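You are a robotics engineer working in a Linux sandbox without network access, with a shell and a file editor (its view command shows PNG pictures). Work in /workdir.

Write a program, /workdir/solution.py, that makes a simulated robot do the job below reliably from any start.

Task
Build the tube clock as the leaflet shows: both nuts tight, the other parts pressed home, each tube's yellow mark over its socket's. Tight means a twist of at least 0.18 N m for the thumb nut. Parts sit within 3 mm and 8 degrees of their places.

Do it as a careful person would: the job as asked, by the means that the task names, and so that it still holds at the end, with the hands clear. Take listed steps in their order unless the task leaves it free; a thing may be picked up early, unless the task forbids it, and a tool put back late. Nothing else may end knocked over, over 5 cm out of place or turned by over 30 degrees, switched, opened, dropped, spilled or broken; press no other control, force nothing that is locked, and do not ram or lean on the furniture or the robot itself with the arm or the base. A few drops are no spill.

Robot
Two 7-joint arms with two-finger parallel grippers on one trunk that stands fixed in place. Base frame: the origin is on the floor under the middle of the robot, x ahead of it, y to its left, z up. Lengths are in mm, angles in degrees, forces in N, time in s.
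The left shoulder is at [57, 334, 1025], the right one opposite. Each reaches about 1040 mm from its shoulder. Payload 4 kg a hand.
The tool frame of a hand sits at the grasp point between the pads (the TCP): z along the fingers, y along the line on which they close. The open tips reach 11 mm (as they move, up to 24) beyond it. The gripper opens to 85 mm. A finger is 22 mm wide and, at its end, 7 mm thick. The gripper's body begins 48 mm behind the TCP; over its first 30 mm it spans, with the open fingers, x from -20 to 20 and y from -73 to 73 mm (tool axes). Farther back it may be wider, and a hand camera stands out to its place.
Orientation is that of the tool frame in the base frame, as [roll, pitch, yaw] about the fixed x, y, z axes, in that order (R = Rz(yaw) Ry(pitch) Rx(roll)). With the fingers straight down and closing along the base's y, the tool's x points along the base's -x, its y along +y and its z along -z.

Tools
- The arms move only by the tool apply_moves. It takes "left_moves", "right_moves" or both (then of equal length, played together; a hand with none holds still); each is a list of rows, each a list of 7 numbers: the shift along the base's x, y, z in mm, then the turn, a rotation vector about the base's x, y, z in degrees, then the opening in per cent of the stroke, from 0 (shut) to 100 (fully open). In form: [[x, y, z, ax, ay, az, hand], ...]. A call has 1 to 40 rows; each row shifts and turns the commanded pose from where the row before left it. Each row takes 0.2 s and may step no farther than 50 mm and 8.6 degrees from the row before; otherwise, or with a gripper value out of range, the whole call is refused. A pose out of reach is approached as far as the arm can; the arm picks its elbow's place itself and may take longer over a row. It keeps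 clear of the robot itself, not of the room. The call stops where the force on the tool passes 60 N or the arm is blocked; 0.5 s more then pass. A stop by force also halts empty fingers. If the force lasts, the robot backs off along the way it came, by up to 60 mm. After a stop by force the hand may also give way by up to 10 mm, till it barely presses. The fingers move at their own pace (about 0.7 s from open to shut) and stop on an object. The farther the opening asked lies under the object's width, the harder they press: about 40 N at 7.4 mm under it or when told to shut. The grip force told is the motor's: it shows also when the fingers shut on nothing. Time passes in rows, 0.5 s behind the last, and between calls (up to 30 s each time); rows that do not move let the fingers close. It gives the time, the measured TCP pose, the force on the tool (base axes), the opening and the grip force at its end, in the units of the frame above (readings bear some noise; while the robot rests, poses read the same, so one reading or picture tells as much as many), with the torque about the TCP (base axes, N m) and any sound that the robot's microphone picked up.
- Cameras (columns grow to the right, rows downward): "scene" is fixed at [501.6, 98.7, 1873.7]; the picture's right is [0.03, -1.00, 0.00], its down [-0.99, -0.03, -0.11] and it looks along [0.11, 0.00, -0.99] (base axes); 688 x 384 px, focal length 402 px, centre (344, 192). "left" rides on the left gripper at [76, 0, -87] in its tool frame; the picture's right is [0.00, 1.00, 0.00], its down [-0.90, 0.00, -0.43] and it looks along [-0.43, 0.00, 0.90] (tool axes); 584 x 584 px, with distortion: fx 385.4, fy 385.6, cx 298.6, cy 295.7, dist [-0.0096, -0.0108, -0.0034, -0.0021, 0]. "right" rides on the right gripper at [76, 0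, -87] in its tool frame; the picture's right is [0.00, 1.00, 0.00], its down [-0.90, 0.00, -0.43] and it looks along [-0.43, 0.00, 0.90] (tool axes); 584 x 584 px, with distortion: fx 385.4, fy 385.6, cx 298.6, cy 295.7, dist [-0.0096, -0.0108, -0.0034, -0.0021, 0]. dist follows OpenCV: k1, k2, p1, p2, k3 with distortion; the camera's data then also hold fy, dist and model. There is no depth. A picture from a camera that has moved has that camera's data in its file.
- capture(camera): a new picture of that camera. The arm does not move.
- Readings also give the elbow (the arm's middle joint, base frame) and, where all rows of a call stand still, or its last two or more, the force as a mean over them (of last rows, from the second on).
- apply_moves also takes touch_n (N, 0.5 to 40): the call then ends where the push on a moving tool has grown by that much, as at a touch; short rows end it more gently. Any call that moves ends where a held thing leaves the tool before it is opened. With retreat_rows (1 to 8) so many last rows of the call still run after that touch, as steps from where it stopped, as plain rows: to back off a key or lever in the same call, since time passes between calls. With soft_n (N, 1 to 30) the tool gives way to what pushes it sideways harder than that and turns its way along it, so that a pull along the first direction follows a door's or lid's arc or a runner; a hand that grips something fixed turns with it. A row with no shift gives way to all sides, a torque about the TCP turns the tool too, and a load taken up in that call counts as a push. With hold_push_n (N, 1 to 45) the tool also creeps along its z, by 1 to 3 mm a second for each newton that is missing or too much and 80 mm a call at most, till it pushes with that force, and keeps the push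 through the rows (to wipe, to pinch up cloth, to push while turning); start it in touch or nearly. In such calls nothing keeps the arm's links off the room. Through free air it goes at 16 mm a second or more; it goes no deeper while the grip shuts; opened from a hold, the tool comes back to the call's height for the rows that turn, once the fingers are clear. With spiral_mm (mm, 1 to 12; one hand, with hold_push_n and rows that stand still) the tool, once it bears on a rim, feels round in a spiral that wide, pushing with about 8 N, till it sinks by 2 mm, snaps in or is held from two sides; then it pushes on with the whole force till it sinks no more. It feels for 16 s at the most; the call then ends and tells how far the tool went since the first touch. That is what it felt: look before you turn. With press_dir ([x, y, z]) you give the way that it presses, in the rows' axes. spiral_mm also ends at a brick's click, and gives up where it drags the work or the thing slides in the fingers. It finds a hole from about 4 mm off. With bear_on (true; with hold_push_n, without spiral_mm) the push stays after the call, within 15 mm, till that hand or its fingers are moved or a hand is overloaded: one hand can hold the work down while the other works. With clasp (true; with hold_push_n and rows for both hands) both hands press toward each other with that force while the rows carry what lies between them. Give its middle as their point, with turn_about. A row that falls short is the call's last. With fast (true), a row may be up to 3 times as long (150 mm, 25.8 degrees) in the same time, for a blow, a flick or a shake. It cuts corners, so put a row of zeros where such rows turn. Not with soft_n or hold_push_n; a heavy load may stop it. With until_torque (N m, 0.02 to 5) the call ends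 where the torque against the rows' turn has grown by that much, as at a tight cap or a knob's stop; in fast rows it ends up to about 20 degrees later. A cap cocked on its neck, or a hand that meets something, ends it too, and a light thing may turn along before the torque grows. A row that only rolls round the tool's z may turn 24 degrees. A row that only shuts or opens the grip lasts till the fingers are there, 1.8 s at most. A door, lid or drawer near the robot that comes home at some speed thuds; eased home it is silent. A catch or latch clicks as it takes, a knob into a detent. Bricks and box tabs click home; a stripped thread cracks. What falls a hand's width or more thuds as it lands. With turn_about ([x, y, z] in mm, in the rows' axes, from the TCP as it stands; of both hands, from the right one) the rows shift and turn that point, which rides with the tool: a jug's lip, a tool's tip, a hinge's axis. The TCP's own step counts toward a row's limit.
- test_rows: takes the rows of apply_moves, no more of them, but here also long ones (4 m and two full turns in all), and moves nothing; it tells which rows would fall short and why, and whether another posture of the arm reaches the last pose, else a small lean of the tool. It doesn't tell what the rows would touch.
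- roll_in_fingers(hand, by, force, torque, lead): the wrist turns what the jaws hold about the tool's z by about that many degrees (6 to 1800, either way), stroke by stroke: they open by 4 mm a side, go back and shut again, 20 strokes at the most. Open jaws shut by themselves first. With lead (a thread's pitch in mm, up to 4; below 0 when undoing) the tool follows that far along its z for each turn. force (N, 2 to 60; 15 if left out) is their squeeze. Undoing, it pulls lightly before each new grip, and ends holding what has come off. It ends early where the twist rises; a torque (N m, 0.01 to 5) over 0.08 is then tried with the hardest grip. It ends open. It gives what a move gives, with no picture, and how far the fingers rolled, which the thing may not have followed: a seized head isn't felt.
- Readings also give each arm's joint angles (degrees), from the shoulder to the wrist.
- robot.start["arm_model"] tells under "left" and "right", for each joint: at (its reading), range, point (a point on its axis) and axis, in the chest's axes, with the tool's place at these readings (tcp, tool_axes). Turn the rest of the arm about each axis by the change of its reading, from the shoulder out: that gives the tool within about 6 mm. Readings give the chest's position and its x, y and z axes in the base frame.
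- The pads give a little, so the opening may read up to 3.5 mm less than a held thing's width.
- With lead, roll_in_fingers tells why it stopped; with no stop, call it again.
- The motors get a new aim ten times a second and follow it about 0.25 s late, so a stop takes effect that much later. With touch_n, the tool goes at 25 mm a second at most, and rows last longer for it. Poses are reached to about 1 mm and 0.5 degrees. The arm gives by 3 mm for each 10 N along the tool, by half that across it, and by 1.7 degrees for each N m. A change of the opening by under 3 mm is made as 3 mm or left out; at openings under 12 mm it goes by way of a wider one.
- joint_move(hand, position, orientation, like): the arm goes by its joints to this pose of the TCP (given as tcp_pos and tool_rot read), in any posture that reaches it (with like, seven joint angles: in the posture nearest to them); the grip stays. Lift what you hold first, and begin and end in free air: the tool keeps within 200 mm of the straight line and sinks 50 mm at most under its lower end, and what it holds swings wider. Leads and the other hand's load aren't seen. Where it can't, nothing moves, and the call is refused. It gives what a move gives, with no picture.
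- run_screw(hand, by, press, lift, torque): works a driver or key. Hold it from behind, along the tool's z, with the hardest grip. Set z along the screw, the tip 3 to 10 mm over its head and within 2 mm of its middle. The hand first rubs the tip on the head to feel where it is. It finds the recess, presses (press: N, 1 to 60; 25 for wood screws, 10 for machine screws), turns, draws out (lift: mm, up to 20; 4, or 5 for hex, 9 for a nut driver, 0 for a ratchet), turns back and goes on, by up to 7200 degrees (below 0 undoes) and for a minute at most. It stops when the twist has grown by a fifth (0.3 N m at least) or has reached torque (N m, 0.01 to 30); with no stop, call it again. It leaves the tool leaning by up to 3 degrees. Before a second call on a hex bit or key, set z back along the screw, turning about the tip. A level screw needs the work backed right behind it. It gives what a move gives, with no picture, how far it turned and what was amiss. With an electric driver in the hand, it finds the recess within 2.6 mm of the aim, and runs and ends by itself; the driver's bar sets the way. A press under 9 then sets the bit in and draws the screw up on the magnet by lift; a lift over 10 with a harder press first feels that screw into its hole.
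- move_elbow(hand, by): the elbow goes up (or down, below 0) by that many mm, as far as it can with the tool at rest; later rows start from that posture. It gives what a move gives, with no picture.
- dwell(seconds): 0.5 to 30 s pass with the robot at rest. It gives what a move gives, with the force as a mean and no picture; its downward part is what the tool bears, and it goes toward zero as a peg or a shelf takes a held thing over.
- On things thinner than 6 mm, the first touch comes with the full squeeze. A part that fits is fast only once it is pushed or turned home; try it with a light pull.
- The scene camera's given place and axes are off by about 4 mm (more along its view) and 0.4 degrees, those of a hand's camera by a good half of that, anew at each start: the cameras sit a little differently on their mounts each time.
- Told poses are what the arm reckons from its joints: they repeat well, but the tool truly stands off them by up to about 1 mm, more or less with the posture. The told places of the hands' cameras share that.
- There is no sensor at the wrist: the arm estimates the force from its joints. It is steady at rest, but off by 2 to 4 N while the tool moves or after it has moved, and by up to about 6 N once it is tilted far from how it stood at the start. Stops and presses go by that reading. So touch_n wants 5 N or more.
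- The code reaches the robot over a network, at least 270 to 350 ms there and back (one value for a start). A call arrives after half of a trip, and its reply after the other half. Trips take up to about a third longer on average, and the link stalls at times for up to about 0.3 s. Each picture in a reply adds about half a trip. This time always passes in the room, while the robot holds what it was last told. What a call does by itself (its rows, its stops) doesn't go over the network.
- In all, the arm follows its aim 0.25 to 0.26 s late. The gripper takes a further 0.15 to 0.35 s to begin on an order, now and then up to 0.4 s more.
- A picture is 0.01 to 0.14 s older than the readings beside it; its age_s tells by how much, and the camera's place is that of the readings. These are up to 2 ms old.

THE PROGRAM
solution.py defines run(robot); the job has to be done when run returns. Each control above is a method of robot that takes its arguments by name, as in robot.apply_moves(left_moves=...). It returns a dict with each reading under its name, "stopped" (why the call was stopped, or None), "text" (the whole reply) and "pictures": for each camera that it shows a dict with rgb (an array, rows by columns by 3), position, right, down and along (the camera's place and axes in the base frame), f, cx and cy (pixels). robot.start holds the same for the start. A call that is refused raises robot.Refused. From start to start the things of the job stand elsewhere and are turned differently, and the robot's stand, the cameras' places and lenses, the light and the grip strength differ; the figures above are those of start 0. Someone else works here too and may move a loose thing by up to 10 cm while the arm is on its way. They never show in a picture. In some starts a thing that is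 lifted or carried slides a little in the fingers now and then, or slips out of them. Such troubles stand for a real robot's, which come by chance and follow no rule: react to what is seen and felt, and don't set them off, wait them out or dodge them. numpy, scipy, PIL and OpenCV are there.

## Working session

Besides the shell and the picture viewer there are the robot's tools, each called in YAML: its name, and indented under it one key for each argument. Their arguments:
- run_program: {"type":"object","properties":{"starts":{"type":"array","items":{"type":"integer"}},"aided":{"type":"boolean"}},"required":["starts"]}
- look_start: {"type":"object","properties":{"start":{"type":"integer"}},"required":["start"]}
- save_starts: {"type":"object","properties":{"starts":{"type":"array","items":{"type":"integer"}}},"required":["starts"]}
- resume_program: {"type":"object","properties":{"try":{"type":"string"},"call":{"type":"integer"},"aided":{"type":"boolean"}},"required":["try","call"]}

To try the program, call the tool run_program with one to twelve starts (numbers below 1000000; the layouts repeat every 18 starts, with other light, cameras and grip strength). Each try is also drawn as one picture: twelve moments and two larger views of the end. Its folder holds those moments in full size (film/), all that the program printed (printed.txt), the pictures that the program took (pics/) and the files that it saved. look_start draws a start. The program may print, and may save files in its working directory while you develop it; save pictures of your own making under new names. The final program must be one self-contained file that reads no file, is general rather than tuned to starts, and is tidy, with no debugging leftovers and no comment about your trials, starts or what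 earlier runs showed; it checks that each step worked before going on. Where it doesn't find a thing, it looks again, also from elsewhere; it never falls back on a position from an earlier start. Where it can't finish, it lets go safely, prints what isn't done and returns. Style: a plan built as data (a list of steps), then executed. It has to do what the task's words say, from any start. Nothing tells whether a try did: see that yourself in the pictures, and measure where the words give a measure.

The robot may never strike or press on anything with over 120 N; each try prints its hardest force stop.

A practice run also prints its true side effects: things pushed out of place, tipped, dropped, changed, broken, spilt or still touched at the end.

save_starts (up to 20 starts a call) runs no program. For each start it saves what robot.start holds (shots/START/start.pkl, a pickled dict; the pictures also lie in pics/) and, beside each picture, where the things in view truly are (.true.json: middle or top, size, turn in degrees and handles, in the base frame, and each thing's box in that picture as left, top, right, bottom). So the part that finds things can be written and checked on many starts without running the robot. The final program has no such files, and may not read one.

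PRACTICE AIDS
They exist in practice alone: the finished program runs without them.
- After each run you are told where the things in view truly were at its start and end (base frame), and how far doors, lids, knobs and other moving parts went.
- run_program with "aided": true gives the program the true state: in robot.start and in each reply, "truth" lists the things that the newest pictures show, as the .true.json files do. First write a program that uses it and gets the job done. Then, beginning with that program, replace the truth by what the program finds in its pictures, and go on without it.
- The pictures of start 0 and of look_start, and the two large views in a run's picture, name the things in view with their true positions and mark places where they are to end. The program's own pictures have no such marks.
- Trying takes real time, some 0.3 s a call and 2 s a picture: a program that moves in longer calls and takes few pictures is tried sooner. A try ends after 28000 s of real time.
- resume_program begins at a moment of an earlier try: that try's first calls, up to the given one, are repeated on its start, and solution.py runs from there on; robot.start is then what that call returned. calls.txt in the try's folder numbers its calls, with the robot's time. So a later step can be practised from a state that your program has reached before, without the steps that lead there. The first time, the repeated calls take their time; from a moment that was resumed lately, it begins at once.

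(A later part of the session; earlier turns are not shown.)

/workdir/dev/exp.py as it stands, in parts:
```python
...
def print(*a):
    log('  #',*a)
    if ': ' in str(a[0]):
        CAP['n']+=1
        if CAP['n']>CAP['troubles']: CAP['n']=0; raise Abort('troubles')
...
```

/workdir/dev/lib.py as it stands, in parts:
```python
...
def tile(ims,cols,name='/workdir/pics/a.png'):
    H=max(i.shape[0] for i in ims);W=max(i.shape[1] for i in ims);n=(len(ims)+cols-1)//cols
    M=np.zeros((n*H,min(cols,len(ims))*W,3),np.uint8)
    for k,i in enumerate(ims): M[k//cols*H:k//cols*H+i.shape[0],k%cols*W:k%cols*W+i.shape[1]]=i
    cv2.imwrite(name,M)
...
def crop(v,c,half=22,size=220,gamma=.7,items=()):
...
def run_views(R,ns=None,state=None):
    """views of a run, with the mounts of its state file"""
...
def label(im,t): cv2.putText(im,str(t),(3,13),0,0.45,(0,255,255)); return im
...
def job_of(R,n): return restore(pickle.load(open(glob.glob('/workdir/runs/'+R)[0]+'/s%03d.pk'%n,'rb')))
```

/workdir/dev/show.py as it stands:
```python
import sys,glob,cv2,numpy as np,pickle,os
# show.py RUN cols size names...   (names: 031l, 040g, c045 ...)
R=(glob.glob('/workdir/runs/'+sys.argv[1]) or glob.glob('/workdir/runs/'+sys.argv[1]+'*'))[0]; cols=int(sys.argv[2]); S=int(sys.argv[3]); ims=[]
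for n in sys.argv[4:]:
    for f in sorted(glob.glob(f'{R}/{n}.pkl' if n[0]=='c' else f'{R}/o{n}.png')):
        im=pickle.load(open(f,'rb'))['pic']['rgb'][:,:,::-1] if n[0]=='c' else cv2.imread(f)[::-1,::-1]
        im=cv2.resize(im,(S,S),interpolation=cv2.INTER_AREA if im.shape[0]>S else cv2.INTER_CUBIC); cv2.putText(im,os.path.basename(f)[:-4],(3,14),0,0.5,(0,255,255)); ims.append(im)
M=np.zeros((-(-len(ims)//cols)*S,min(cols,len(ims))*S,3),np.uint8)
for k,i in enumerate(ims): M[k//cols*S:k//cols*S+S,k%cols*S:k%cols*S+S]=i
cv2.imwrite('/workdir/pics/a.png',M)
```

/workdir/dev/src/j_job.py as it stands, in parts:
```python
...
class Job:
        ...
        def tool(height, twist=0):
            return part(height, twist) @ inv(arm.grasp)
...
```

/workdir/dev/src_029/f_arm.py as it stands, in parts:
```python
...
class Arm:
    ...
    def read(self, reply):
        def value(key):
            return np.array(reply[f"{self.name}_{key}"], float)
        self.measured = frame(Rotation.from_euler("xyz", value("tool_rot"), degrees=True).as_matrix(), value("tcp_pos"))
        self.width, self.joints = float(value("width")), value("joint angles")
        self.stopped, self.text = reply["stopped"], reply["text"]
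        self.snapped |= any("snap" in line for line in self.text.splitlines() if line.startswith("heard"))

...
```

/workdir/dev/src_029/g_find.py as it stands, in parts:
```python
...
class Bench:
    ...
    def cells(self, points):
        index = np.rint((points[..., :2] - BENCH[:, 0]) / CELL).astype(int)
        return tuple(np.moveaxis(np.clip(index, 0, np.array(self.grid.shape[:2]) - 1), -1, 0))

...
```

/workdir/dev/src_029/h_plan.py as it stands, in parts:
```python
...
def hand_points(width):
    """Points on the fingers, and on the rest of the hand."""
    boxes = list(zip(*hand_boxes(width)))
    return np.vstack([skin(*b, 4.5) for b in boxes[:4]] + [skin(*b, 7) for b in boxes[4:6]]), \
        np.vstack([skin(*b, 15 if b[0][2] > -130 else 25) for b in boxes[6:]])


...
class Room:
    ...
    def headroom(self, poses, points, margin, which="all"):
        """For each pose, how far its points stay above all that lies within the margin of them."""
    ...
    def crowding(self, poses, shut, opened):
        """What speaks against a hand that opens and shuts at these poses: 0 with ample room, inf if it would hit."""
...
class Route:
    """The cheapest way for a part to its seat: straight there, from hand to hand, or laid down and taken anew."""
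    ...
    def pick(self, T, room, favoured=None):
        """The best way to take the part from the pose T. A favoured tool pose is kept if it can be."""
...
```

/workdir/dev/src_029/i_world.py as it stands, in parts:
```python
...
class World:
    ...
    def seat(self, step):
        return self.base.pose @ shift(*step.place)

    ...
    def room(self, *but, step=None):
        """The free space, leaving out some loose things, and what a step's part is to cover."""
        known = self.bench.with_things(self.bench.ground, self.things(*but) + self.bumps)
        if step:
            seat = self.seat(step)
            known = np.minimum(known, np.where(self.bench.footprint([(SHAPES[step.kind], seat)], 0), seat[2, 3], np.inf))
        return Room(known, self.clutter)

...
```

View /workdir/pics/a.png

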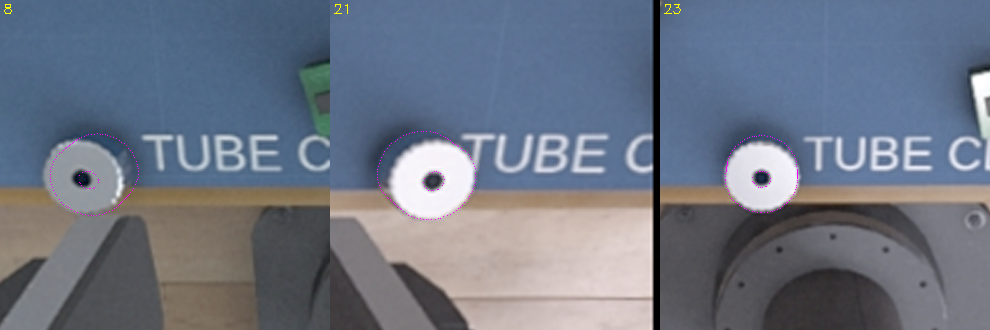

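```bash
cd /workdir; ls runs/029_start1 | grep -v -E '^(c|o|s)[0-9]'; grep -n -E '== state|stock' runs/029_start1/log.txt | cut -c1-400 | head -12; awk '/== state.*power module/{on=1} /== state.*cover plate/{exit} on' runs/029_start1/log.txt | cut -c1-170 | head -50; awk '/== state.*knob 1/{on=1} /== state.*lamp 1/{exit} on' runs/029_start1/log.txt | grep -v -E 'base|watch|grasp' | cut -c1-170 | head -60
```

```text
calls.txt
film
film.png
log.txt
notes.pk
pics
printed.txt
solution.py
start.pkl
18:== state 31 survey real 441
19:  stock pl[ 668 -319]1.07 ra[509 241]0.85 ra[582 243]0.79 la[581 163]0.79 la[511 163]0.77 tu[678 275]1.05 tu[639 207]1.04 tu[681 142]1.02 tu[626 282]0.99 tu[520  86]0.97 tu[515   4]0.90 dr[ 511 -372]1.11 po[ 548 -468]0.95 ti[ 522 -250]1.00 kn[ 568 -325]1.04 kn[ 458 -429]1.02 nu[ 503 -128]0.95 nu[496 -48]0.92
91:== state 77 timer module real 697
131:== state 103 power module real 844
259:== state 195 cover plate real 1282
297:== state 222 thumb nut 1 real 1412
351:== state 252 thumb nut 2 real 2037
404:== state 282 knob 1 real 2654
459:== state 319 knob 2 real 2780
499:== state 345 lamp 1 real 2869
541:== state 372 lamp 2 real 2951
581:== state 398 tube 1 real 3039
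== state 103 power module real 844
  pick 7.3 right tilt 29 w 20 gape 16.0 flaw 0.4 0s
104 apply r [529.0, -506.9, 878.9] F [3.3, -0.2, 1.5] w 65.6 0 J [-57, 71, 21, 80, 70] t 224
  locate 105 power 8 [-0.8 -0.3 -0.8 -0.5  0.8  0.2] 0.97 err [1.  0.1 0.1] tilt 35/35 yaw -126.0/-126 0s
  pick 7.3 right tilt 29 w 20 gape 16.0 flaw 0.4 0s
106 apply r [549.5, -475.6, 855.9] F [2.1, -0.6, 2.7] w 65.6 0 J [-56, 71, 22, 77, 66] t 228
  locate 107 power 8 [-0.   0.  -0.4  0.4  0.3 -0. ] 1.01 err [ 1.   0.1 -0.4] tilt 35/35 yaw -126.0/-126 4s
  pick 7.3 right tilt 29 w 20 gape 16.0 flaw 0.5 0s
108 apply r [549.4, -475.9, 856.0] F [1.8, 0.2, 0.8] w 36.4 0 J [-56, 70, 22, 78, 67] t 231
109 apply r touch_n=8 [549.3, -476.2, 781.1] F [0.3, 0.2, 0.4] M [-0.09, -0.16, -0.07] w 36.4 0 J [-53, 72, 24, 70, 68] t 235
    > heard: click
110 apply r [549.3, -476.2, 781.4] F [0.8, -0.6, 1.2] w 20.1 33 J [-53, 72, 24, 70, 68] t 237
111 apply r [548.6, -476.6, 812.0] F [1.5, 0.9, -0.1] w 20.1 33 J [-55, 72, 24, 73, 67] t 238
  grasp [112] [ 0.4 -0.   0.2 -0.3 -0.2  0.6] 0.87 err [ 0.7 -0.4 -0.9] tilt 34/35 yaw -127.0/-127 1s
  move lay down
  pick 0.0 right tilt 0 w 20 gape 16.0 flaw 0.0 0s
  pick 0.0 right tilt 0 w 20 gape 16.0 flaw 0.0 0s
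  pick 0.6 right tilt 0 w 20 gape 16.0 flaw 0.0 0s
  pick 0.0 right tilt 0 w 20 gape 16.0 flaw 0.0 1s
  pick 0.0 right tilt 0 w 20 gape 16.0 flaw 0.0 0s
  pick 0.0 right tilt 0 w 20 gape 16.0 flaw 0.0 0s
  pick 0.0 right tilt 0 w 20 gape 16.0 flaw 0.0 0s
  pick 0.0 right tilt 0 w 20 gape 16.0 flaw 0.0 0s
113 apply r [549.0, -257.7, 801.2] F [0.7, 0.2, 1.7] w 20.1 33 J [-51, 97, 57, 58, 64] t 246
  grasp [114] [-0.   0.  -0.  -0.1 -0.1  0.1] 0.74 err [ 0.6 -0.6 -0.7] tilt 1/0 yaw -60.0/-60 1s
115 apply r touch_n=8 [548.5, -257.7, 792.7] F [0.1, 0.2, 2.1] M [0.15, -0.03, 0.13] w 20.1 33 J [-50, 97, 57, 58, 63] t 248
116 apply r touch_n=5 [548.9, -257.5, 786.9] F [-0.3, -0.8, 6.5] M [0.17, -0.06, 0.1] w 20.1 33 J [-50, 97, 58, 57, 62] t 250
117 apply r [548.6, -257.5, 787.0] F [-0.1, 0.0, 0.6] w 30.3 0 J [-50, 97, 58, 58, 62] t 252
118 apply r [548.4, -257.9, 808.4] F [1.3, -0.2, -0.5] w 30.3 0 J [-51, 96, 55, 60, 64] t 254
119 apply r [488.0, -304.4, 901.5] F [0.3, -0.1, 0.9] w 85.3 0 J [-30, 122, 30, 24, -33] t 259
121 apply r [487.5, -214.0, 901.9] F [0.7, -1.2, 2.2] w 85.3 0 J [-24, 119, 35, 28, -51] t 261
  locate 122 power 135 [-0.1  1.4  0.3  0.  -0.1 -0.1] 0.88 err [0.9 0.4 0.2] tilt 0/0 yaw -60.0/-60 4s
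  pick 0.0 right tilt 0 w 20 gape 16.0 flaw 0.0 0s
123 apply r [530.2, -223.7, 882.6] F [-0.7, -0.4, 0.0] w 65.3 0 J [-16, 93, 11, 55, -82] t 266
  locate 124 power 8 [ 0.4 -0.2 -0.2 -0.   0.1  0.3] 0.99 err [ 1.3  0.2 -0. ] tilt 0/0 yaw -60.0/-60 1s
  pick 0.0 right tilt 0 w 20 gape 16.0 flaw 0.0 0s
125 apply r [550.5, -259.3, 832.0] F [0.6, -0.2, 0.8] w 65.3 0 J [-16, 93, 14, 49, -79] t 269
  locate 126 power 8 [-0.2 -0.1 -0.   0.   0.  -0.1] 1.02 err [ 1.1  0.1 -0. ] tilt 0/0 yaw -60.0/-60 2s
  pick 0.0 right tilt 0 w 20 gape 16.0 flaw 0.0 0s
127 apply r [549.6, -259.1, 811.7] F [0.6, 0.1, 1.0] w 36.4 0 J [-15, 94, 14, 46, -80] t 272
128 apply r touch_n=8 [549.8, -259.2, 786.9] F [2.0, -0.8, 1.8] M [0.18, 0.21, 0.12] w 36.4 0 J [-14, 95, 15, 43, -81] t 273
129 apply r [549.6, -259.3, 786.8] F [2.0, -0.8, 1.8] w 20.1 33 J [-14, 95, 14, 42, -81] t 275
130 apply r [549.8, -259.2, 817.1] F [1.6, 0.6, -0.3] w 20.1 33 J [-15, 94, 13, 47, -80] t 276
  grasp [131] [-0.   0.   0.1  0.   0.2  0. ] 0.58 err [ 1.  -0.2  0.7] tilt 0/0 yaw -60.0/-60 2s
  move lay down
  pick 0.0 right tilt 0 w 20 gape 16.0 flaw 0.0 1s
  pick 0.0 right tilt 0 w 20 gape 16.0 flaw 0.0 0s
  pick 0.0 right tilt 0 w 20 gape 16.0 flaw 0.0 0s
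  pick 0.0 right tilt 0 w 20 gape 16.0 flaw 0.0 0s
  pick 0.0 right tilt 0 w 20 gape 16.0 flaw 0.0 0s
== state 282 knob 1 real 2654
  pick 0.6 right tilt 1 w 21 gape 16.0 flaw 0.4 0s
  pick 0.7 right tilt 8 w 21 gape 16.0 flaw 0.4 0s
283 apply r [581.4, -287.9, 883.7] F [1.7, -0.9, 1.8] w 66.3 0 J [26, 84, -18, 61, -98] t 934
  locate 284 knob 8 [ 0.5 -0.2 -0.   0.7 -0.3 -6.8] 1.02 err [ 1.4 -0.2  0.7] tilt 0/0 0s
  pick 0.7 right tilt 0 w 21 gape 16.0 flaw 0.4 0s
285 apply r [568.6, -326.0, 833.0] F [2.4, 0.2, 1.3] w 66.3 0 J [22, 92, -18, 51, -85] t 936
  locate 286 knob 8 [ 0.  -0.   0.  -0.  -0.   1.5] 0.05 err [-39.6 -51.2   0.7] tilt 0/0 0s
  # knob 1: the knob isn't where it was
287 apply l [419.7, 479.7, 1069.7] F [-0.5, 0.3, 0.5] w 84.7 0 J [7, 90, -1, 79, 24] t 938
288 apply r [568.5, -325.9, 843.1] F [2.0, -1.7, 0.2] w 66.3 0 J [22, 91, -18, 52, -85] t 940
289 apply r [419.6, -481.0, 1060.6] F [1.8, -0.9, 1.2] w 85.3 0 J [8, 92, -2, 77, 25] t 943
290 apply r [507.6, -371.4, 902.7] F [0.8, -0.2, 2.6] w 85.3 0 J [1, 119, -7, 23, 13] t 945
292 apply r [507.8, -281.4, 901.8] F [1.5, -0.9, 2.2] w 85.3 0 J [8, 120, 0, 22, -7] t 948
  locate 293 knob 135 [ 41.   52.1  -0.2   0.1   0.1 -54.8] 1.11 err [1.4 0.9 0.5] tilt 0/0 1s
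  pick 0.6 right tilt 0 w 21 gape 16.0 flaw 0.4 0s
  pick 0.7 right tilt 8 w 21 gape 16.0 flaw 0.4 0s
294 apply r [648.4, -285.9, 882.6] F [1.5, -0.6, -0.8] w 66.3 0 J [-36, 67, 29, 70, 139] t 954
  locate 295 knob 8 [   0.2   -0.6    0.1   -0.2    0.  -134.6] 1.09 err [1.6 0.3 0.6] tilt 0/0 0s
  pick 0.6 right tilt 0 w 21 gape 16.0 flaw 0.4 0s
296 apply r [610.6, -274.7, 834.0] F [1.0, -0.4, 1.3] w 66.3 0 J [-35, 79, 31, 60, 134] t 956
  locate 297 knob 8 [ 0.   0.2 -0.   0.1  0.   4. ] 1.07 err [1.6 0.6 0.6] tilt 0/0 0s
  pick 0.6 right tilt 0 w 21 gape 16.0 flaw 0.4 0s
298 apply r [610.2, -274.1, 812.8] F [1.1, -0.6, 0.3] w 37.1 0 J [-36, 80, 33, 58, 137] t 959
299 apply r touch_n=8 [610.4, -274.8, 787.7] F [1.8, -0.2, 2.4] M [0.11, 0.16, 0.0] w 37.1 0 J [-34, 81, 34, 55, 136] t 960
300 apply r [610.3, -274.9, 787.8] F [1.8, -0.2, 2.4] w 21.8 33 J [-34, 81, 34, 55, 136] t 962
301 apply r [610.1, -274.5, 817.8] F [1.1, -0.8, 0.0] w 21.8 33 J [-36, 80, 32, 59, 137] t 964
  move seat
303 apply r [639.6, -19.7, 882.3] F [1.7, -1.4, 0.9] w 21.8 33 J [-24, 45, 21, 80, 82] t 968
304 apply l [610.4, 149.8, 942.2] F [-0.9, 0.2, 1.2] w 84.7 0 J [10, 80, -59, 78, -93] t 973
  post True az -75 dip 21 far 305
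307 apply r touch_n=10 [640.0, -19.4, 871.6] F [1.1, -1.8, 1.9] M [0.2, 0.07, 0.03] w 21.8 33 J [-25, 46, 21, 79, 82] t 976
310 apply r touch_n=10 [639.7, -20.7, 865.6] F [1.4, -0.4, 1.5] M [0.09, 0.19, 0.13] w 21.8 33 J [-25, 46, 21, 78, 82] t 979
313 apply r touch_n=7 [640.0, -19.8, 852.9] F [1.6, -1.4, 3.1] M [0.05, 0.03, -0.08] w 21.8 33 J [-24, 48, 21, 75, 82] t 985
    > stopped in row 19 (right hand): TOUCH
  # touch [-0.5  0.   1.1  0.1 -0.3  0.1]
314 apply r hold_push_n=32 press_dir=[0, 0, -1] [639.9, -19.8, 850.7] F [-8.6, -7.1, 25.4] M [-0.15, 0.17, 0.07] w 21.8 33 J [-24, 49, 22, 74, 82] t 987
    > heard: snap
  # pushed -1.1
315 apply r [640.3, -19.8, 849.5] F [2.1, -0.9, 0.9] w 27.5 0 J [-24, 49, 22, 75, 82] t 989
316 apply r [640.2, -19.6, 856.9] F [1.0, -0.9, 0.3] w 27.5 0 J [-24, 48, 21, 76, 82] t 990
  # confirm [-0.1 -0.4  0.  -0.7  0.7 -0.1] 0.69 True
319 apply l [419.4, 480.0, 1061.0] F [-0.4, 0.6, 1.3] w 84.7 0 J [6, 91, -1, 78, 25] t 996
== state 319 knob 2 real 2780
  pick 0.7 right tilt 8 w 21 gape 16.0 flaw 0.4 0s
320 apply r [429.9, -453.8, 883.0] F [0.9, 0.0, 1.5] w 65.6 0 J [-4, 107, 11, 52, 48] t 1001
  locate 321 knob 8 [ -0.2  -0.   -0.5  -0.2   0.4 161. ] 0.96 err [ 0.7 -0.3  0. ] tilt 0/0 0s
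  pick 1.0 right tilt 0 w 21 gape 16.0 flaw 0.4 0s
322 apply r [457.5, -429.4, 832.6] F [1.0, -1.4, 0.7] w 65.6 0 J [-7, 111, 5, 38, 49] t 1004
  locate 323 knob 8 [ 0.2 -0.   1.1 -0.2  0.2 -1. ] 1.04 err [ 0.9 -0.3  1.1] tilt 0/0 0s
  pick 0.8 right tilt 7 w 21 gape 16.0 flaw 0.4 0s
324 apply r [459.1, -428.8, 813.0] F [0.7, 0.6, 0.6] w 36.7 0 J [-2, 107, 10, 43, 40] t 1006
325 apply r touch_n=8 [459.0, -428.1, 787.7] F [1.5, -1.0, 1.7] M [0.14, 0.11, 0.05] w 36.7 0 J [-1, 108, 10, 39, 39] t 1008
326 apply r [459.0, -428.1, 787.9] F [1.4, -0.9, 1.7] w 22.1 33 J [-1, 108, 10, 39, 39] t 1010
327 apply r [458.6, -428.1, 817.7] F [0.8, -1.0, 0.1] w 22.1 32 J [-2, 107, 10, 43, 40] t 1011
  move seat
329 apply r [640.6, -79.1, 882.6] F [0.7, -0.9, 1.2] w 22.1 33 J [-14, 47, 18, 82, 52] t 1017
330 apply l [639.0, 88.2, 947.3] F [-1.9, 0.8, 1.0] w 84.7 0 J [2, 72, -52, 70, -68] t 1021
  post True az -90 dip 21 far 305
333 apply r touch_n=10 [639.1, -78.1, 873.0] F [1.3, -0.7, 0.7] M [0.19, 0.16, -0.03] w 22.1 33 J [-13, 49, 18, 80, 51] t 1025
```

```bash
cd /workdir; cat > /tmp/t3.py <<'E'
exec(open('/workdir/dev/lib.py').read())
import re
R='runs/029_start1'
last=None
for f in sorted(glob.glob(R+'/c[0-9]*.pkl')):
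    p=pickle.load(open(f,'rb'))
    s=[{k:v for k,v in t.items() if k!='box'} for t in p['truth'] or [] if 'gel' in t['name']]
    if s and s!=last: print(f[-7:-4],s); last=s
E
python3 /tmp/t3.py
```

```text
284 [{'name': 'gel bottle cap', 'centre': [581.0, -543.0, 836.0], 'size': [23.0, 23.0, 20.0], 'yaw': 154.0, 'tilt': 0, 'foot_top_z': [826.0, 846.0]}]
```

```bash
cd /workdir; cat > /tmp/t4.py <<'E'
exec(open('/workdir/dev/lib.py').read())
job=job_of('029_start1',103); w=job.world
th=[t for t in w.loose if t.kind=='power'][0]
step=PLAN[2]
r=Route(job.arms,'power',w.seat(step),w.room(step=step)); room=w.room(th)
pk=r.pick(th.pose,room); print(pk.cost,pk.tool, room.crowding(pk.tool[None],20,36))
f,b=hand_points(36)
for m in (0,3,7,16): print(m,room.headroom(pk.tool[None],b,m))
P=put(pk.tool,np.vstack([f,b])); d=np.linalg.norm(P[:,:2]-(581,-543),axis=1)
for rr in (12,16,20,25,30): print(rr,P[d<rr,2].min() if (d<rr).any() else None)
i,j=w.bench.cells(np.array([581,-543.]))
print((room.maps['all'][i-20:i+21:2,j-20:j+21:2]).astype(int)-750)
V=run_views('029_start1/',[4,6,12,14,105,107])
tile([label(crop(v,(581,-543,800),110,500),n) for n,v in V.items()],3)
E
python3 /tmp/t4.py; grep -h -i -E 'gel' shots/*/pics/*scene*.true.json | head -3 | cut -c1-300; python3 - <<'E'
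import json,glob
for f in sorted(glob.glob('/workdir/shots/*/pics/*scene*.true.json')):
    d=json.load(open(f)); d=d if isinstance(d,list) else d.get('things',d)
    print(f.split('/')[3],[(t['name'],t.get('centre') or t.get('top'),t['size']) for t in d if not any(k in t['name'] for k in ('tube','lamp','nut','knob','module','plate','rack','base','socket','mat','post'))])
E
```

```text
7.259729018113108 [[   0.51    0.86   -0.06  549.68]
 [   0.77   -0.42    0.48 -475.96]
 [   0.39   -0.29   -0.87  783.64]
 [   0.      0.      0.      1.  ]] [5.9]
0 [-55.32]
3 [-55.32]
7 [-67.52]
16 [-77.16]
12 803.6754884971783
16 791.4765553992903
20 787.1892462685552
25 787.1892462685552
30 781.8390063005323
[[  0   0   0   0   0   0   0   0   0   0   0   0   0   0   0   0   0   0   0   0   0]
 [  0   0   0   0   0   0   0   0   0   0   0   0   0   0   0   0   0   0   0   0   0]
 [  0   0   0   0   0   0   0   0   0   0   0   0   0   0   0   0   0   0   0   0   0]
 [  0   0   0   0   0   0   0   0   0   0   0   0   0   0   0   0   0   0   0   0   0]
 [  0   0   0   0   0   0   0   0   0   0   0   0   0   0   0   0   0   0   0   0   0]
 [  7  13  19  25   0   0   0   0   0   0   0   0   0   0   0   0   0   0   0   0   0]
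 [ 13  19  25  25  37  43   0   0   0   0   0   0   0   0   0   0   0   0   0   0   0]
 [ 43  25  31  37  43  49  55  61  67  73  79   0   0   0   0   0   0   0   0   0   0]
 [ 49  55  61  67  73  79  79  85  91  97 103 109   0   0   0   0   0   0   0   0   0]
 [ 49  55  61  67  73  79  85  91  91  97 103 109 109   0   0   0   0   0   0   0   0]
 [ 49  55  61  67  73  79  79  85  91  97 103 109 109 109   0   0   0   0   0   0   0]
 [ 49  55  61  61  67  73  79  85  91  97 103 109 109   0   0   0   0   0   0   0   0]
 [ 43  49  55  61  67  73  79  85  91  97  97 103 109   0   0   0   0   0   0   0   0]
 [ 43  49  55  61  67  73  73  79  67  91  85  85   0   0   0   0   0   0   0   0   0]
 [ 37  31  31  31  43  49  55  61  61  67  73  79   0   0   0   0   0   0   0   0   0]
 [ 13  19  25  31  31  37  25  31  31   7   0   0   0   0   0   0   0   0   0   0   0]
 [  0   0   0   0   0   0   0   0   0   0   0   0   0   0   0   0   0   0   0   0   0]
 [  0   0   0   0   0   0   0   0   0   0   0   0   0   0   0   0   0   0   0   0   0]
 [  0   0   0   0   0   0   0   0   0   0   0   0   0   0   0   0   0   0   0   0   0]
 [  0   0   0   0   0   0   0   0   0   0   0   0   0   0   0   0   0   0   0   0   0]
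 [  0   0   0   0   0   0   0   0   0   0   0   0   0   0   0   0   0   0   0   0   0]]
0 []
1 []
10 []
1000 []
11 []
12 []
13 []
14 []
15 []
16 []
17 []
18 []
19 []
2 []
3 []
4 []
5 []
6 []
7 []
8 []
9 []
```

View /workdir/pics/a.png

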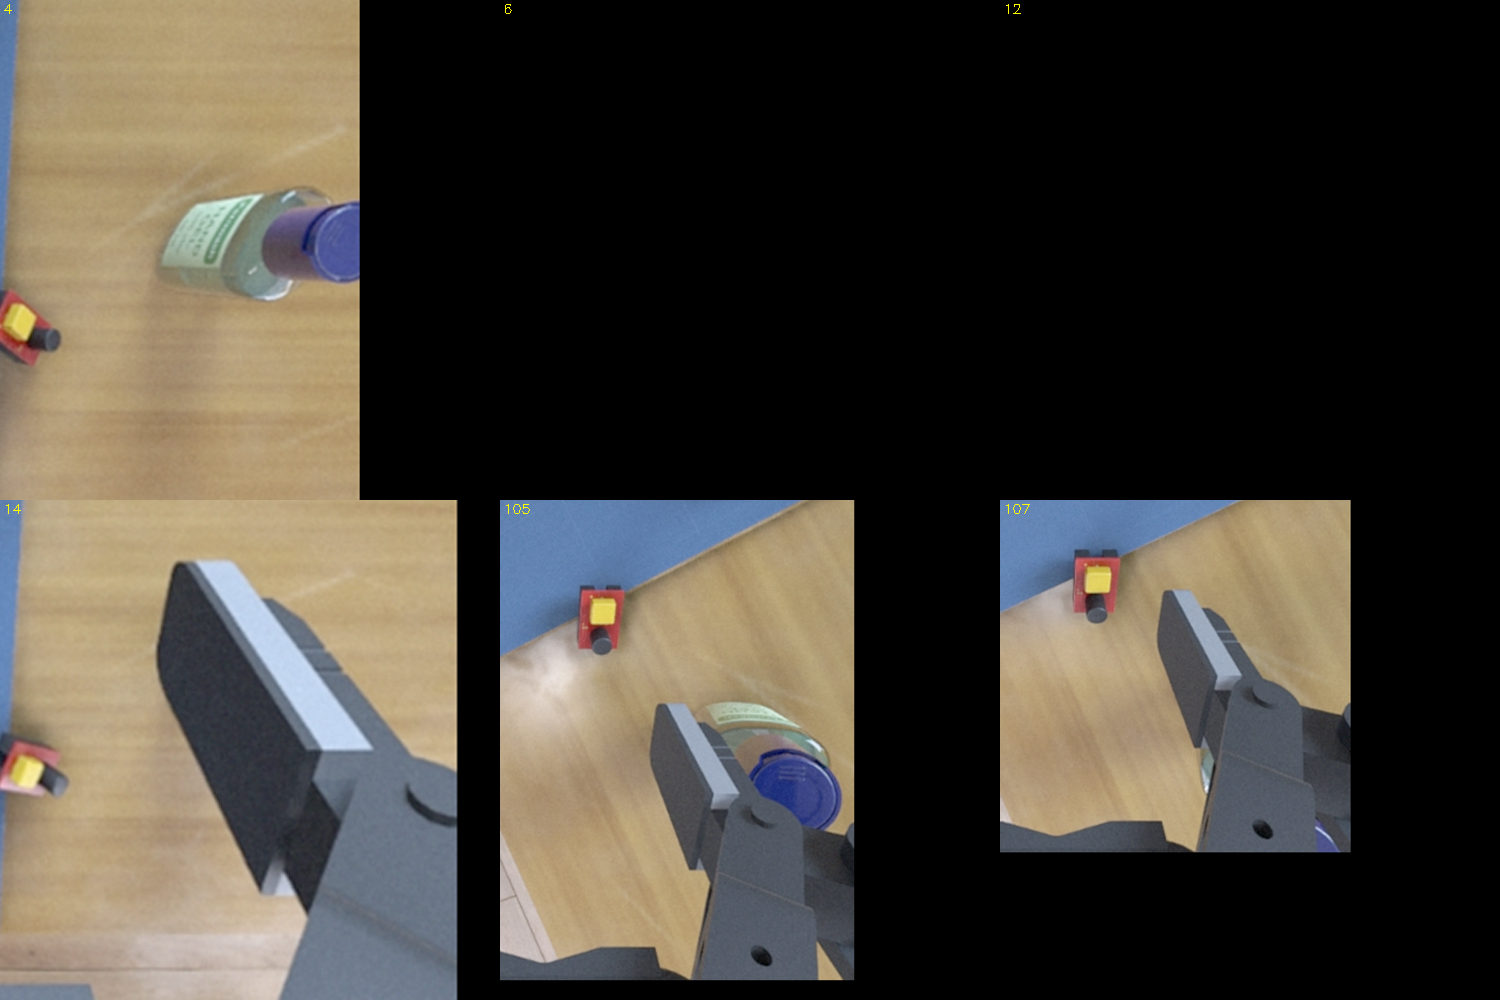

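```bash
cd /workdir; awk '/== state.*tube 4/{on=1} /== state.*tube 5/{exit} on' runs/029_start2/log.txt | grep -E 'grasp|move|#|pick|locate|post' | cut -c1-150; echo; awk '/== state.*tube 1/{on=1} /== state.*tube 2/{exit} on' runs/029_start2/log.txt | grep -E 'grasp|move|#|pick|locate|post' | cut -c1-150;  echo; awk '/== state.*tube 4/{on=1} /== state.*tube 5/{exit} on' runs/029_start1/log.txt | grep -v -E 'base|watch' | cut -c1-150 | head -50
```

```text
  pick 19.2 left tilt 16 w 18.0 gape 16.0 flaw 0.9 0s
  pick 8.7 left tilt 18 w 20.2 gape 16.0 flaw 1.1 0s
  pick 9.8 left tilt 27 w 18.0 gape 16.0 flaw 0.2 0s
  locate 519 tube 8 [  0.2   0.1   4.1  -8.4 -12.3  -1.4] 0.67 err [-0.8  0.6  0. ] tilt 91/98 yaw -57.0/5 0s
  pick 6.9 left tilt 16 w 20.2 gape 16.0 flaw 0.2 0s
  locate 521 tube 8 [ 0.4 -0.2 -2.7 -2.5  2.7 -1.1] 0.64 err [-1.   0.7 -0.4] tilt 91/94 yaw -57.0/-14 0s
  pick 7.8 left tilt 18 w 20.2 gape 16.0 flaw 0.2 0s
  grasp [526] [ 0.3  0.1  0.2  0.  -0.4  0.1] 0.49 err [-0.8  0.7 -0.7] tilt 91/94 yaw -57.0/-15 0s
  move pass
  grasp [530, 531] [ 0.5 -0.4  0.1 -0.3 -2.1 -1.6] 0.69 err [-0.9  0.9 -0.3] tilt 50/50 yaw 47.0/-119 0s
  grasp [537, 538] [ 0.6 -0.3 -0.5  0.3  0.1  0. ] 0.66 err [-1.   0.2 -0.6] tilt 50/50 yaw 47.0/-119 1s
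  move seat
  post True az -45 dip 21 far 265
  grasp [543, 544] [  0.4   0.1  -0.4   4.9   0.9 -40.2] 0.66 err [-0.6 -0.7  0.3] tilt 1/1 yaw 73.0/-51 1s
  # tube 4: the tube has shifted in the fingers
  move pass
  grasp [550, 551] [ -0.4   0.2   0.7   2.   -0.1 -17.9] 0.63 err [-1.5  0.7 -0.3] tilt 50/50 yaw 9.0/-119 1s
  grasp [557, 558] [ 0.6 -0.1  0.  -0.  -0.2 -0.1] 0.65 err [-1.8  1.3  0.2] tilt 50/49 yaw 9.0/-119 1s
  move pass
  grasp [564, 565] [-0.2 -0.1  0.  -0.   0.8 -0.6] 0.66 err [-0.7  1.1 -0.9] tilt 45/45 yaw -8.0/-132 1s
  grasp [571, 572] [ -0.1   0.   -1.2   2.3   0.1 -19.4] 0.61 err [-0.8  1.   0.2] tilt 45/45 yaw -8.0/-113 1s
  move seat
  post True az -45 dip 21 far 265
  grasp [577, 578] [  0.2   0.1  -0.8   5.2  -0.5 -38.7] 0.65 err [ 0.3 -0.   0.5] tilt 1/0 yaw -5.0/-53 1s
  # tube 4: the tube has shifted in the fingers
  move pass
  grasp [584, 585] [-0.2 -0.2  0.8  0.1  0.3  0.1] 0.67 err [-0.3  0.1 -1.3] tilt 43/44 yaw 23.0/-14 1s
  grasp [591, 592] [ 0.6  0.  -0.5 -0.  -0.   0.4] 0.68 err [-0.2  0.4 -0.4] tilt 43/43 yaw 23.0/-14 1s
  move pass
  grasp [598, 599] [-0.5  0.2  0.9  0.  -0.6 -0.8] 0.66 err [ 0.  -0.5 -1. ] tilt 28/28 yaw 9.0/-38 1s
  grasp [605, 606] [ 0.7 -0.  -0.8 -0.1  0.5  0. ] 0.62 err [ 0.3 -0.8  0.5] tilt 28/28 yaw 9.0/-38 1s
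  move seat
  post True az -45 dip 21 far 265
  grasp [611, 612] [ -0.1  -0.   -0.1   5.1  -0.4 -40.2] 0.65 err [0.3 0.2 0.8] tilt 1/0 yaw -44.0/-51 1s
  # tube 4: the tube has shifted in the fingers
  move seat
  post True az -45 dip 21 far 265
  grasp [617, 618] [-0.3  0.   0.5  1.2 -0.4 -9.4] 0.76 err [0.  0.6 0.2] tilt 1/1 yaw -85.0/-83 1s
  grasp [620, 621] [ 0.  -0.   0.   0.2  0.1 -1.9] 0.65 err [-0.9 -0.   0.7] tilt 0/0 yaw -94.0/-90 1s
  grasp [623, 624] [ 0.  -0.2 -0.   0.  -0.   1.3] 0.67 err [-0.1  0.5  0.7] tilt 0/0 yaw -97.0/-94 1s
  grasp [626, 627] [-0.   0.1  0.1 -0.1  0.  -0.5] 0.65 err [0.3 0.8 0.6] tilt 0/0 yaw -95.0/-92 1s
  # touch [-0.  -0.3  0.  -0.  -0.2  0.3]
  # pushed -1.1
  # confirm [ 0.3  0.  -0.1  0.1 -0.3  0.2] 0.74 -1.0 28.0 True

  pick 18.8 left tilt 16 w 18.0 gape 16.0 flaw 0.9 0s
  pick 4.4 left tilt 7 w 20.2 gape 16.0 flaw 0.0 0s
  pick 4.7 left tilt 0 w 20.2 gape 16.0 flaw 0.0 0s
  pick 8.5 left tilt 18 w 20.2 gape 16.0 flaw 1.1 0s
  pick 9.5 left tilt 27 w 18.0 gape 16.0 flaw 0.2 0s
  pick 6.1 left tilt 1 w 20.2 gape 16.0 flaw 0.0 0s
  locate 349 tube 8 [  0.7   2.6   1.7   2.9 -81.6  31.7] 1.03 err [-0.5  0.2  1.7] tilt 71/69 yaw 116.0/122 0s
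  pick 3.3 left tilt 39 w 18.0 gape 16.0 flaw 0.1 0s
  locate 351 tube 8 [-0.2  0.1 -2.4  0.5 13.5 -4.8] 0.73 err [-0.5  0.1 -1.3] tilt 71/70 yaw 116.0/84 1s
  pick 4.5 left tilt 40 w 18.0 gape 16.0 flaw 0.0 0s
  grasp [356] [-1.  -0.  -0.7 -0.  -0.6 -0. ] 0.52 err [-0.6  0.7 -0.2] tilt 71/71 yaw 117.0/84 0s
  move seat
  post True az 105 dip 20 far 365
  grasp [359, 360] [ 1.3  0.2  1.1 -0.1 -0.9 -0. ] 0.81 err [-1.2 -0.4  0.5] tilt 1/1 yaw -80.0/-92 0s
  grasp [362, 363] [-0.  -0.1  0.2 -1.6  0.2  2.6] 0.79 err [-0.9 -0.4  0.3] tilt 1/0 yaw -80.0/-95 0s
  grasp [365, 366] [-0.1  0.   0.1 -6.2  0.  10.3] 0.8 err [-0.5  0.2 -0.2] tilt 0/0 yaw -77.0/-104 0s
  # tube 1: the tube has shifted in the fingers
  move seat
  post True az 105 dip 20 far 365
  grasp [371, 372] [  0.    0.   -0.2  14.3  -0.1 -23.5] 0.87 err [-1.3  0.1 -0.4] tilt 1/0 yaw -65.0/-64 1s
  # tube 1: the tube has shifted in the fingers
  move seat
  post True az 60 dip 20 far 365
  grasp [377, 378] [-0.2 -0.1  0.2 -0.2 -0.1  0.6] 0.89 err [-1.4  0.4 -0.3] tilt 0/0 yaw -92.0/-92 1s
  grasp [380, 381] [ 0.1 -0.  -0.2  2.1 -0.  -3.4] 0.91 err [-1.1 -0.2 -0.3] tilt 0/0 yaw -92.0/-88 1s
  grasp [383, 384] [-0.  -0.   0.1 -0.5  0.1  0.9] 0.9 err [-0.7 -0.1  0.2] tilt 0/0 yaw -96.0/-93 1s
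  # touch [ 0.6  0.7  1.7 -0.1 -0.4 -0.1]
  # pushed 0.4
  # confirm [-0.   0.3  0.   0.3  0.1 -0. ] 0.77 -2.0 12.0 True

== state 528 tube 4 real 3655
  pick 8.7 left tilt 2 w 18.0 gape 16.0 flaw 0.2 0s
  pick 8.7 left tilt 1 w 18.0 gape 16.0 flaw 0.2 0s
  pick 6.9 right tilt 17 w 20.2 gape 10.0 flaw 0.0 0s
529 apply r [495.4, 77.4, 885.1] F [1.3, -1.2, 3.0] w 65.3 0 J [27, 87, -16, 42, -12] t 1432
  locate 530 tube 8 [ 1.6 -1.4 -0.6 93.9 36.7  1.4] 0.94 err [ 0.5 -0.1  0.6] tilt 91/90 yaw -76.0/-69 0s
  pick 8.7 right tilt 0 w 18.0 gape 16.0 flaw 0.2 0s
531 apply r [515.0, 83.3, 836.4] F [1.5, 0.5, 1.7] w 62.6 0 J [22, 65, -19, 66, -10] t 1436
  locate 532 tube 8 [  0.1  -0.3  -0.2 -35.5 -13.6  -0. ] 0.87 err [ 0.6 -0.6  0.4] tilt 91/90 yaw -76.0/-69 0s
  pick 8.5 right tilt 0 w 18.0 gape 16.0 flaw 0.2 0s
533 apply r [515.9, 82.2, 814.5] F [1.7, -0.5, 1.9] w 34.3 0 J [21, 66, -20, 63, -9] t 1439
534 apply r touch_n=8 [516.3, 82.1, 789.5] F [1.3, -0.4, 2.0] M [0.14, 0.12, 0.09] w 34.3 0 J [23, 67, -22, 60, -8] t 1441
535 apply r [516.3, 82.2, 789.8] F [1.1, 0.0, 2.0] w 18.4 33 J [23, 67, -22, 60, -8] t 1442
536 apply r [516.7, 82.3, 819.7] F [1.3, -1.2, 0.6] w 18.4 33 J [23, 66, -21, 64, -8] t 1444
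  grasp [537] [ 0.  -0.   0.  -0.   0.4 -0. ] 0.52 err [ 1.4 -0.7  1.2] tilt 91/91 yaw -77.0/-69 0s
  move pass
538 apply r [633.0, -68.2, 1017.9] F [1.7, 4.8, 1.0] w 18.4 33 J [-17, 81, -87, 90, 40] t 1450
539 apply l [656.8, 71.2, 982.3] F [-0.7, 3.3, -3.6] w 59.8 0 J [-49, 73, -60, 69, 32] t 1454
540 apply l [660.7, 12.9, 997.7] F [-0.5, 1.1, -3.3] w 59.8 0 J [-51, 73, -64, 64, 33] t 1455
  grasp [541, 542] [ -0.6  -0.1   0.4 -25.5   1.3   0.3] 0.54 err [ 0.4 -0.6 -0.6] tilt 74/74 yaw -98.0/-109 1s
543 apply l [663.1, -3.5, 998.6] F [-0.9, 2.8, -5.2] w 36.0 0 J [-61, 71, -71, 70, 49] t 1459
    > the left forearm leant on something, up to 52 N
    > stops so far: 1
    > stopped in row 4 (left hand): the arm was blocked (forearm on something outside); the commanded pose is now the measured one
544 apply l touch_n=8 [666.7, -23.6, 1009.1] F [-1.3, 2.5, -5.0] M [-0.51, 0.11, -0.09] w 36.4 0 J [-63, 69, -73, 70, 51] t 1461
    > the left forearm leant on something, up to 33 N
    > stops so far: 1
    > stopped in row 8 (left hand): TOUCH
545 apply l [666.6, -23.6, 1009.0] F [-1.3, 1.8, -5.5] w 36.4 1 J [-63, 69, -73, 70, 51] t 1462
    > the left forearm leant on something, up to 5 N
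    > stops so far: 1
546 apply l [656.3, -11.0, 1013.9] F [0.2, 2.6, -3.9] w 36.0 0 J [-63, 70, -71, 72, 51] t 1464
    > the left forearm leant on something, up to 53 N
    > stops so far: 2
    > stopped in row 4 (left hand): the arm was blocked (forearm on something outside); the commanded pose is now the measured one
  # tube 4: the hands can't pass the tube
547 apply l [656.8, -10.8, 1040.6] F [0.1, 2.2, -3.9] w 36.0 0 J [-64, 72, -73, 70, 51] t 1465
    > the left forearm leant on something, up to 6 N
    > stops so far: 2
548 apply l [420.9, 480.0, 1058.4] F [0.3, 2.5, 1.6] w 85.3 0 J [-28, 91, 6, 77, 16] t 1471
    > stops so far: 2
  move pass
549 apply r [580.1, 29.0, 955.3] F [0.7, 2.6, 1.0] w 18.4 33 J [-20, 46, -63, 100, 118] t 1474
    > stops so far: 2
550 apply l [631.9, 161.5, 981.2] F [-1.9, 2.1, -3.3] w 60.5 0 J [-66, 17, -20, 117, 93] t 1479
    > stops so far: 2
551 apply l [603.7, 107.6, 982.7] F [-2.2, 0.5, -3.1] w 60.5 0 J [-68, 38, -18, 101, 97] t 1481
    > stops so far: 2
  grasp [552, 553] [  0.2  -0.3   0.8 -25.4  -0.7   0.5] 0.65 err [ 0.7  0.  -0.8] tilt 174/175 yaw -53.0/-53 1s
554 apply l [631.1, 161.5, 981.7] F [-2.2, 1.4, -2.4] w 60.5 0 J [-68, 18, -19, 116, 93] t 1485
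```

```bash
cd /workdir; grep -l -E 'leant|blocked' runs/*/log.txt; grep -h -E 'leant|blocked' runs/02[0-8]*/log.txt | sort | uniq -c | head; ls runs/029_start1/film runs/029_start1/pics | head -40; sed -n '536,546p' runs/029_start1/calls.txt | cut -c1-300; python3 dev/show.py 029_start1 3 500 c541 c542 c017 c019 c029 c031
```

```text
runs/027_start10/log.txt
runs/029_start1/log.txt
      1     > stopped in row 15 (left hand): the arm was blocked (hand on something outside); the commanded pose is now the measured one
      5     > stopped in row 2 (left hand): the arm was blocked (hand on something outside); the commanded pose is now the measured one
      1   # thumb nut 2: the left arm was stopped on its way: stopped in row 15 (left hand): the arm was blocked (hand on something outside); the commanded pose is now the measured one
      3   # thumb nut 2: the left arm was stopped on its way: stopped in row 2 (left hand): the arm was blocked (hand on something outside); the commanded pose is now the measured one
      1 <run_path>.Trouble: the left arm was stopped on its way: stopped in row 2 (left hand): the arm was blocked (hand on something outside); the commanded pose is now the measured one
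runs/029_start1/film:
00_0s.png
01_36s.png
02_104s.png
03_174s.png
04_250s.png
05_357s.png
06_500s.png
07_873s.png
08_1141s.png
09_1413s.png
10_1653s.png
11_1840s.png

runs/029_start1/pics:
000_left.json
000_left.png
000_right.json
000_right.png
000_scene.json
000_scene.png
006_right.json
006_right.png
008_right.json
008_right.png
011_right.json
011_right.png
013_right.json
013_right.png
016_right.json
016_right.png
018_right.json
018_right.png
022_left.json
022_left.png
024_left.json
024_left.png
027_left.json
027_left.png
029_left.json
536 1444.0 s apply_moves
537 1444.3 s capture
538 1450.0 s apply_moves
539 1453.7 s apply_moves
540 1455.2 s apply_moves
541 1455.6 s capture
542 1456.1 s capture
543 1458.8 s apply_moves
544 1461.4 s apply_moves
545 1462.4 s apply_moves
546 1464.0 s apply_moves
```

View /workdir/pics/a.png

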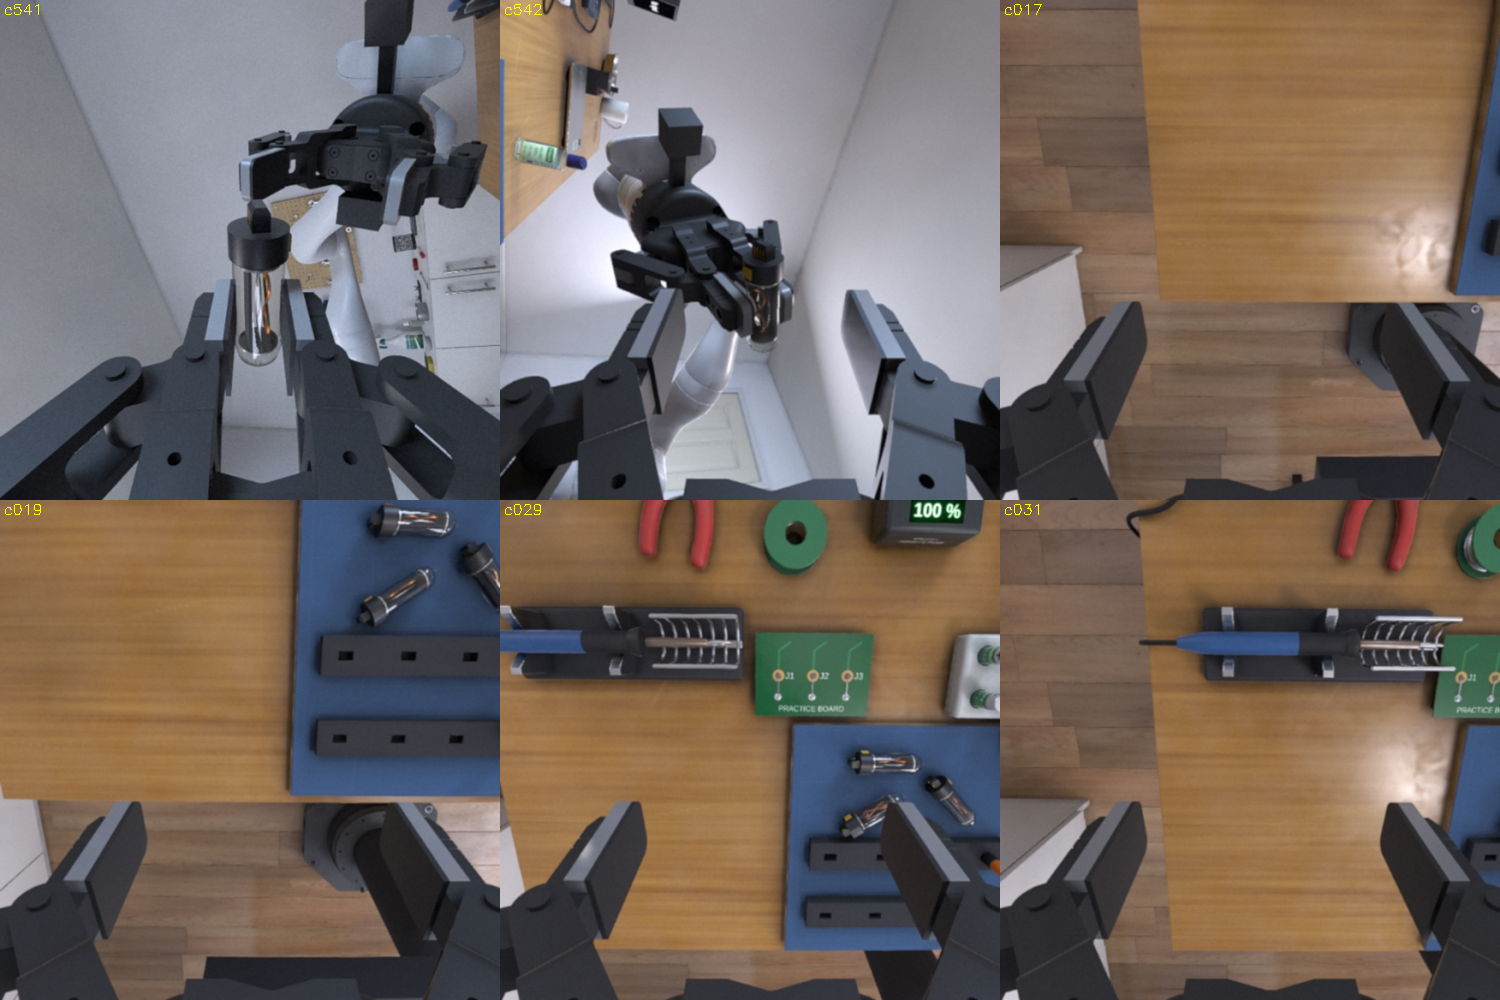

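```bash
cd /workdir; python3 dev/show.py 029_start2 4 380 359g 360g 362g 363g 365g 366g 371g 372g 543g 544g 577g 578g
```

```text
(no output)
```

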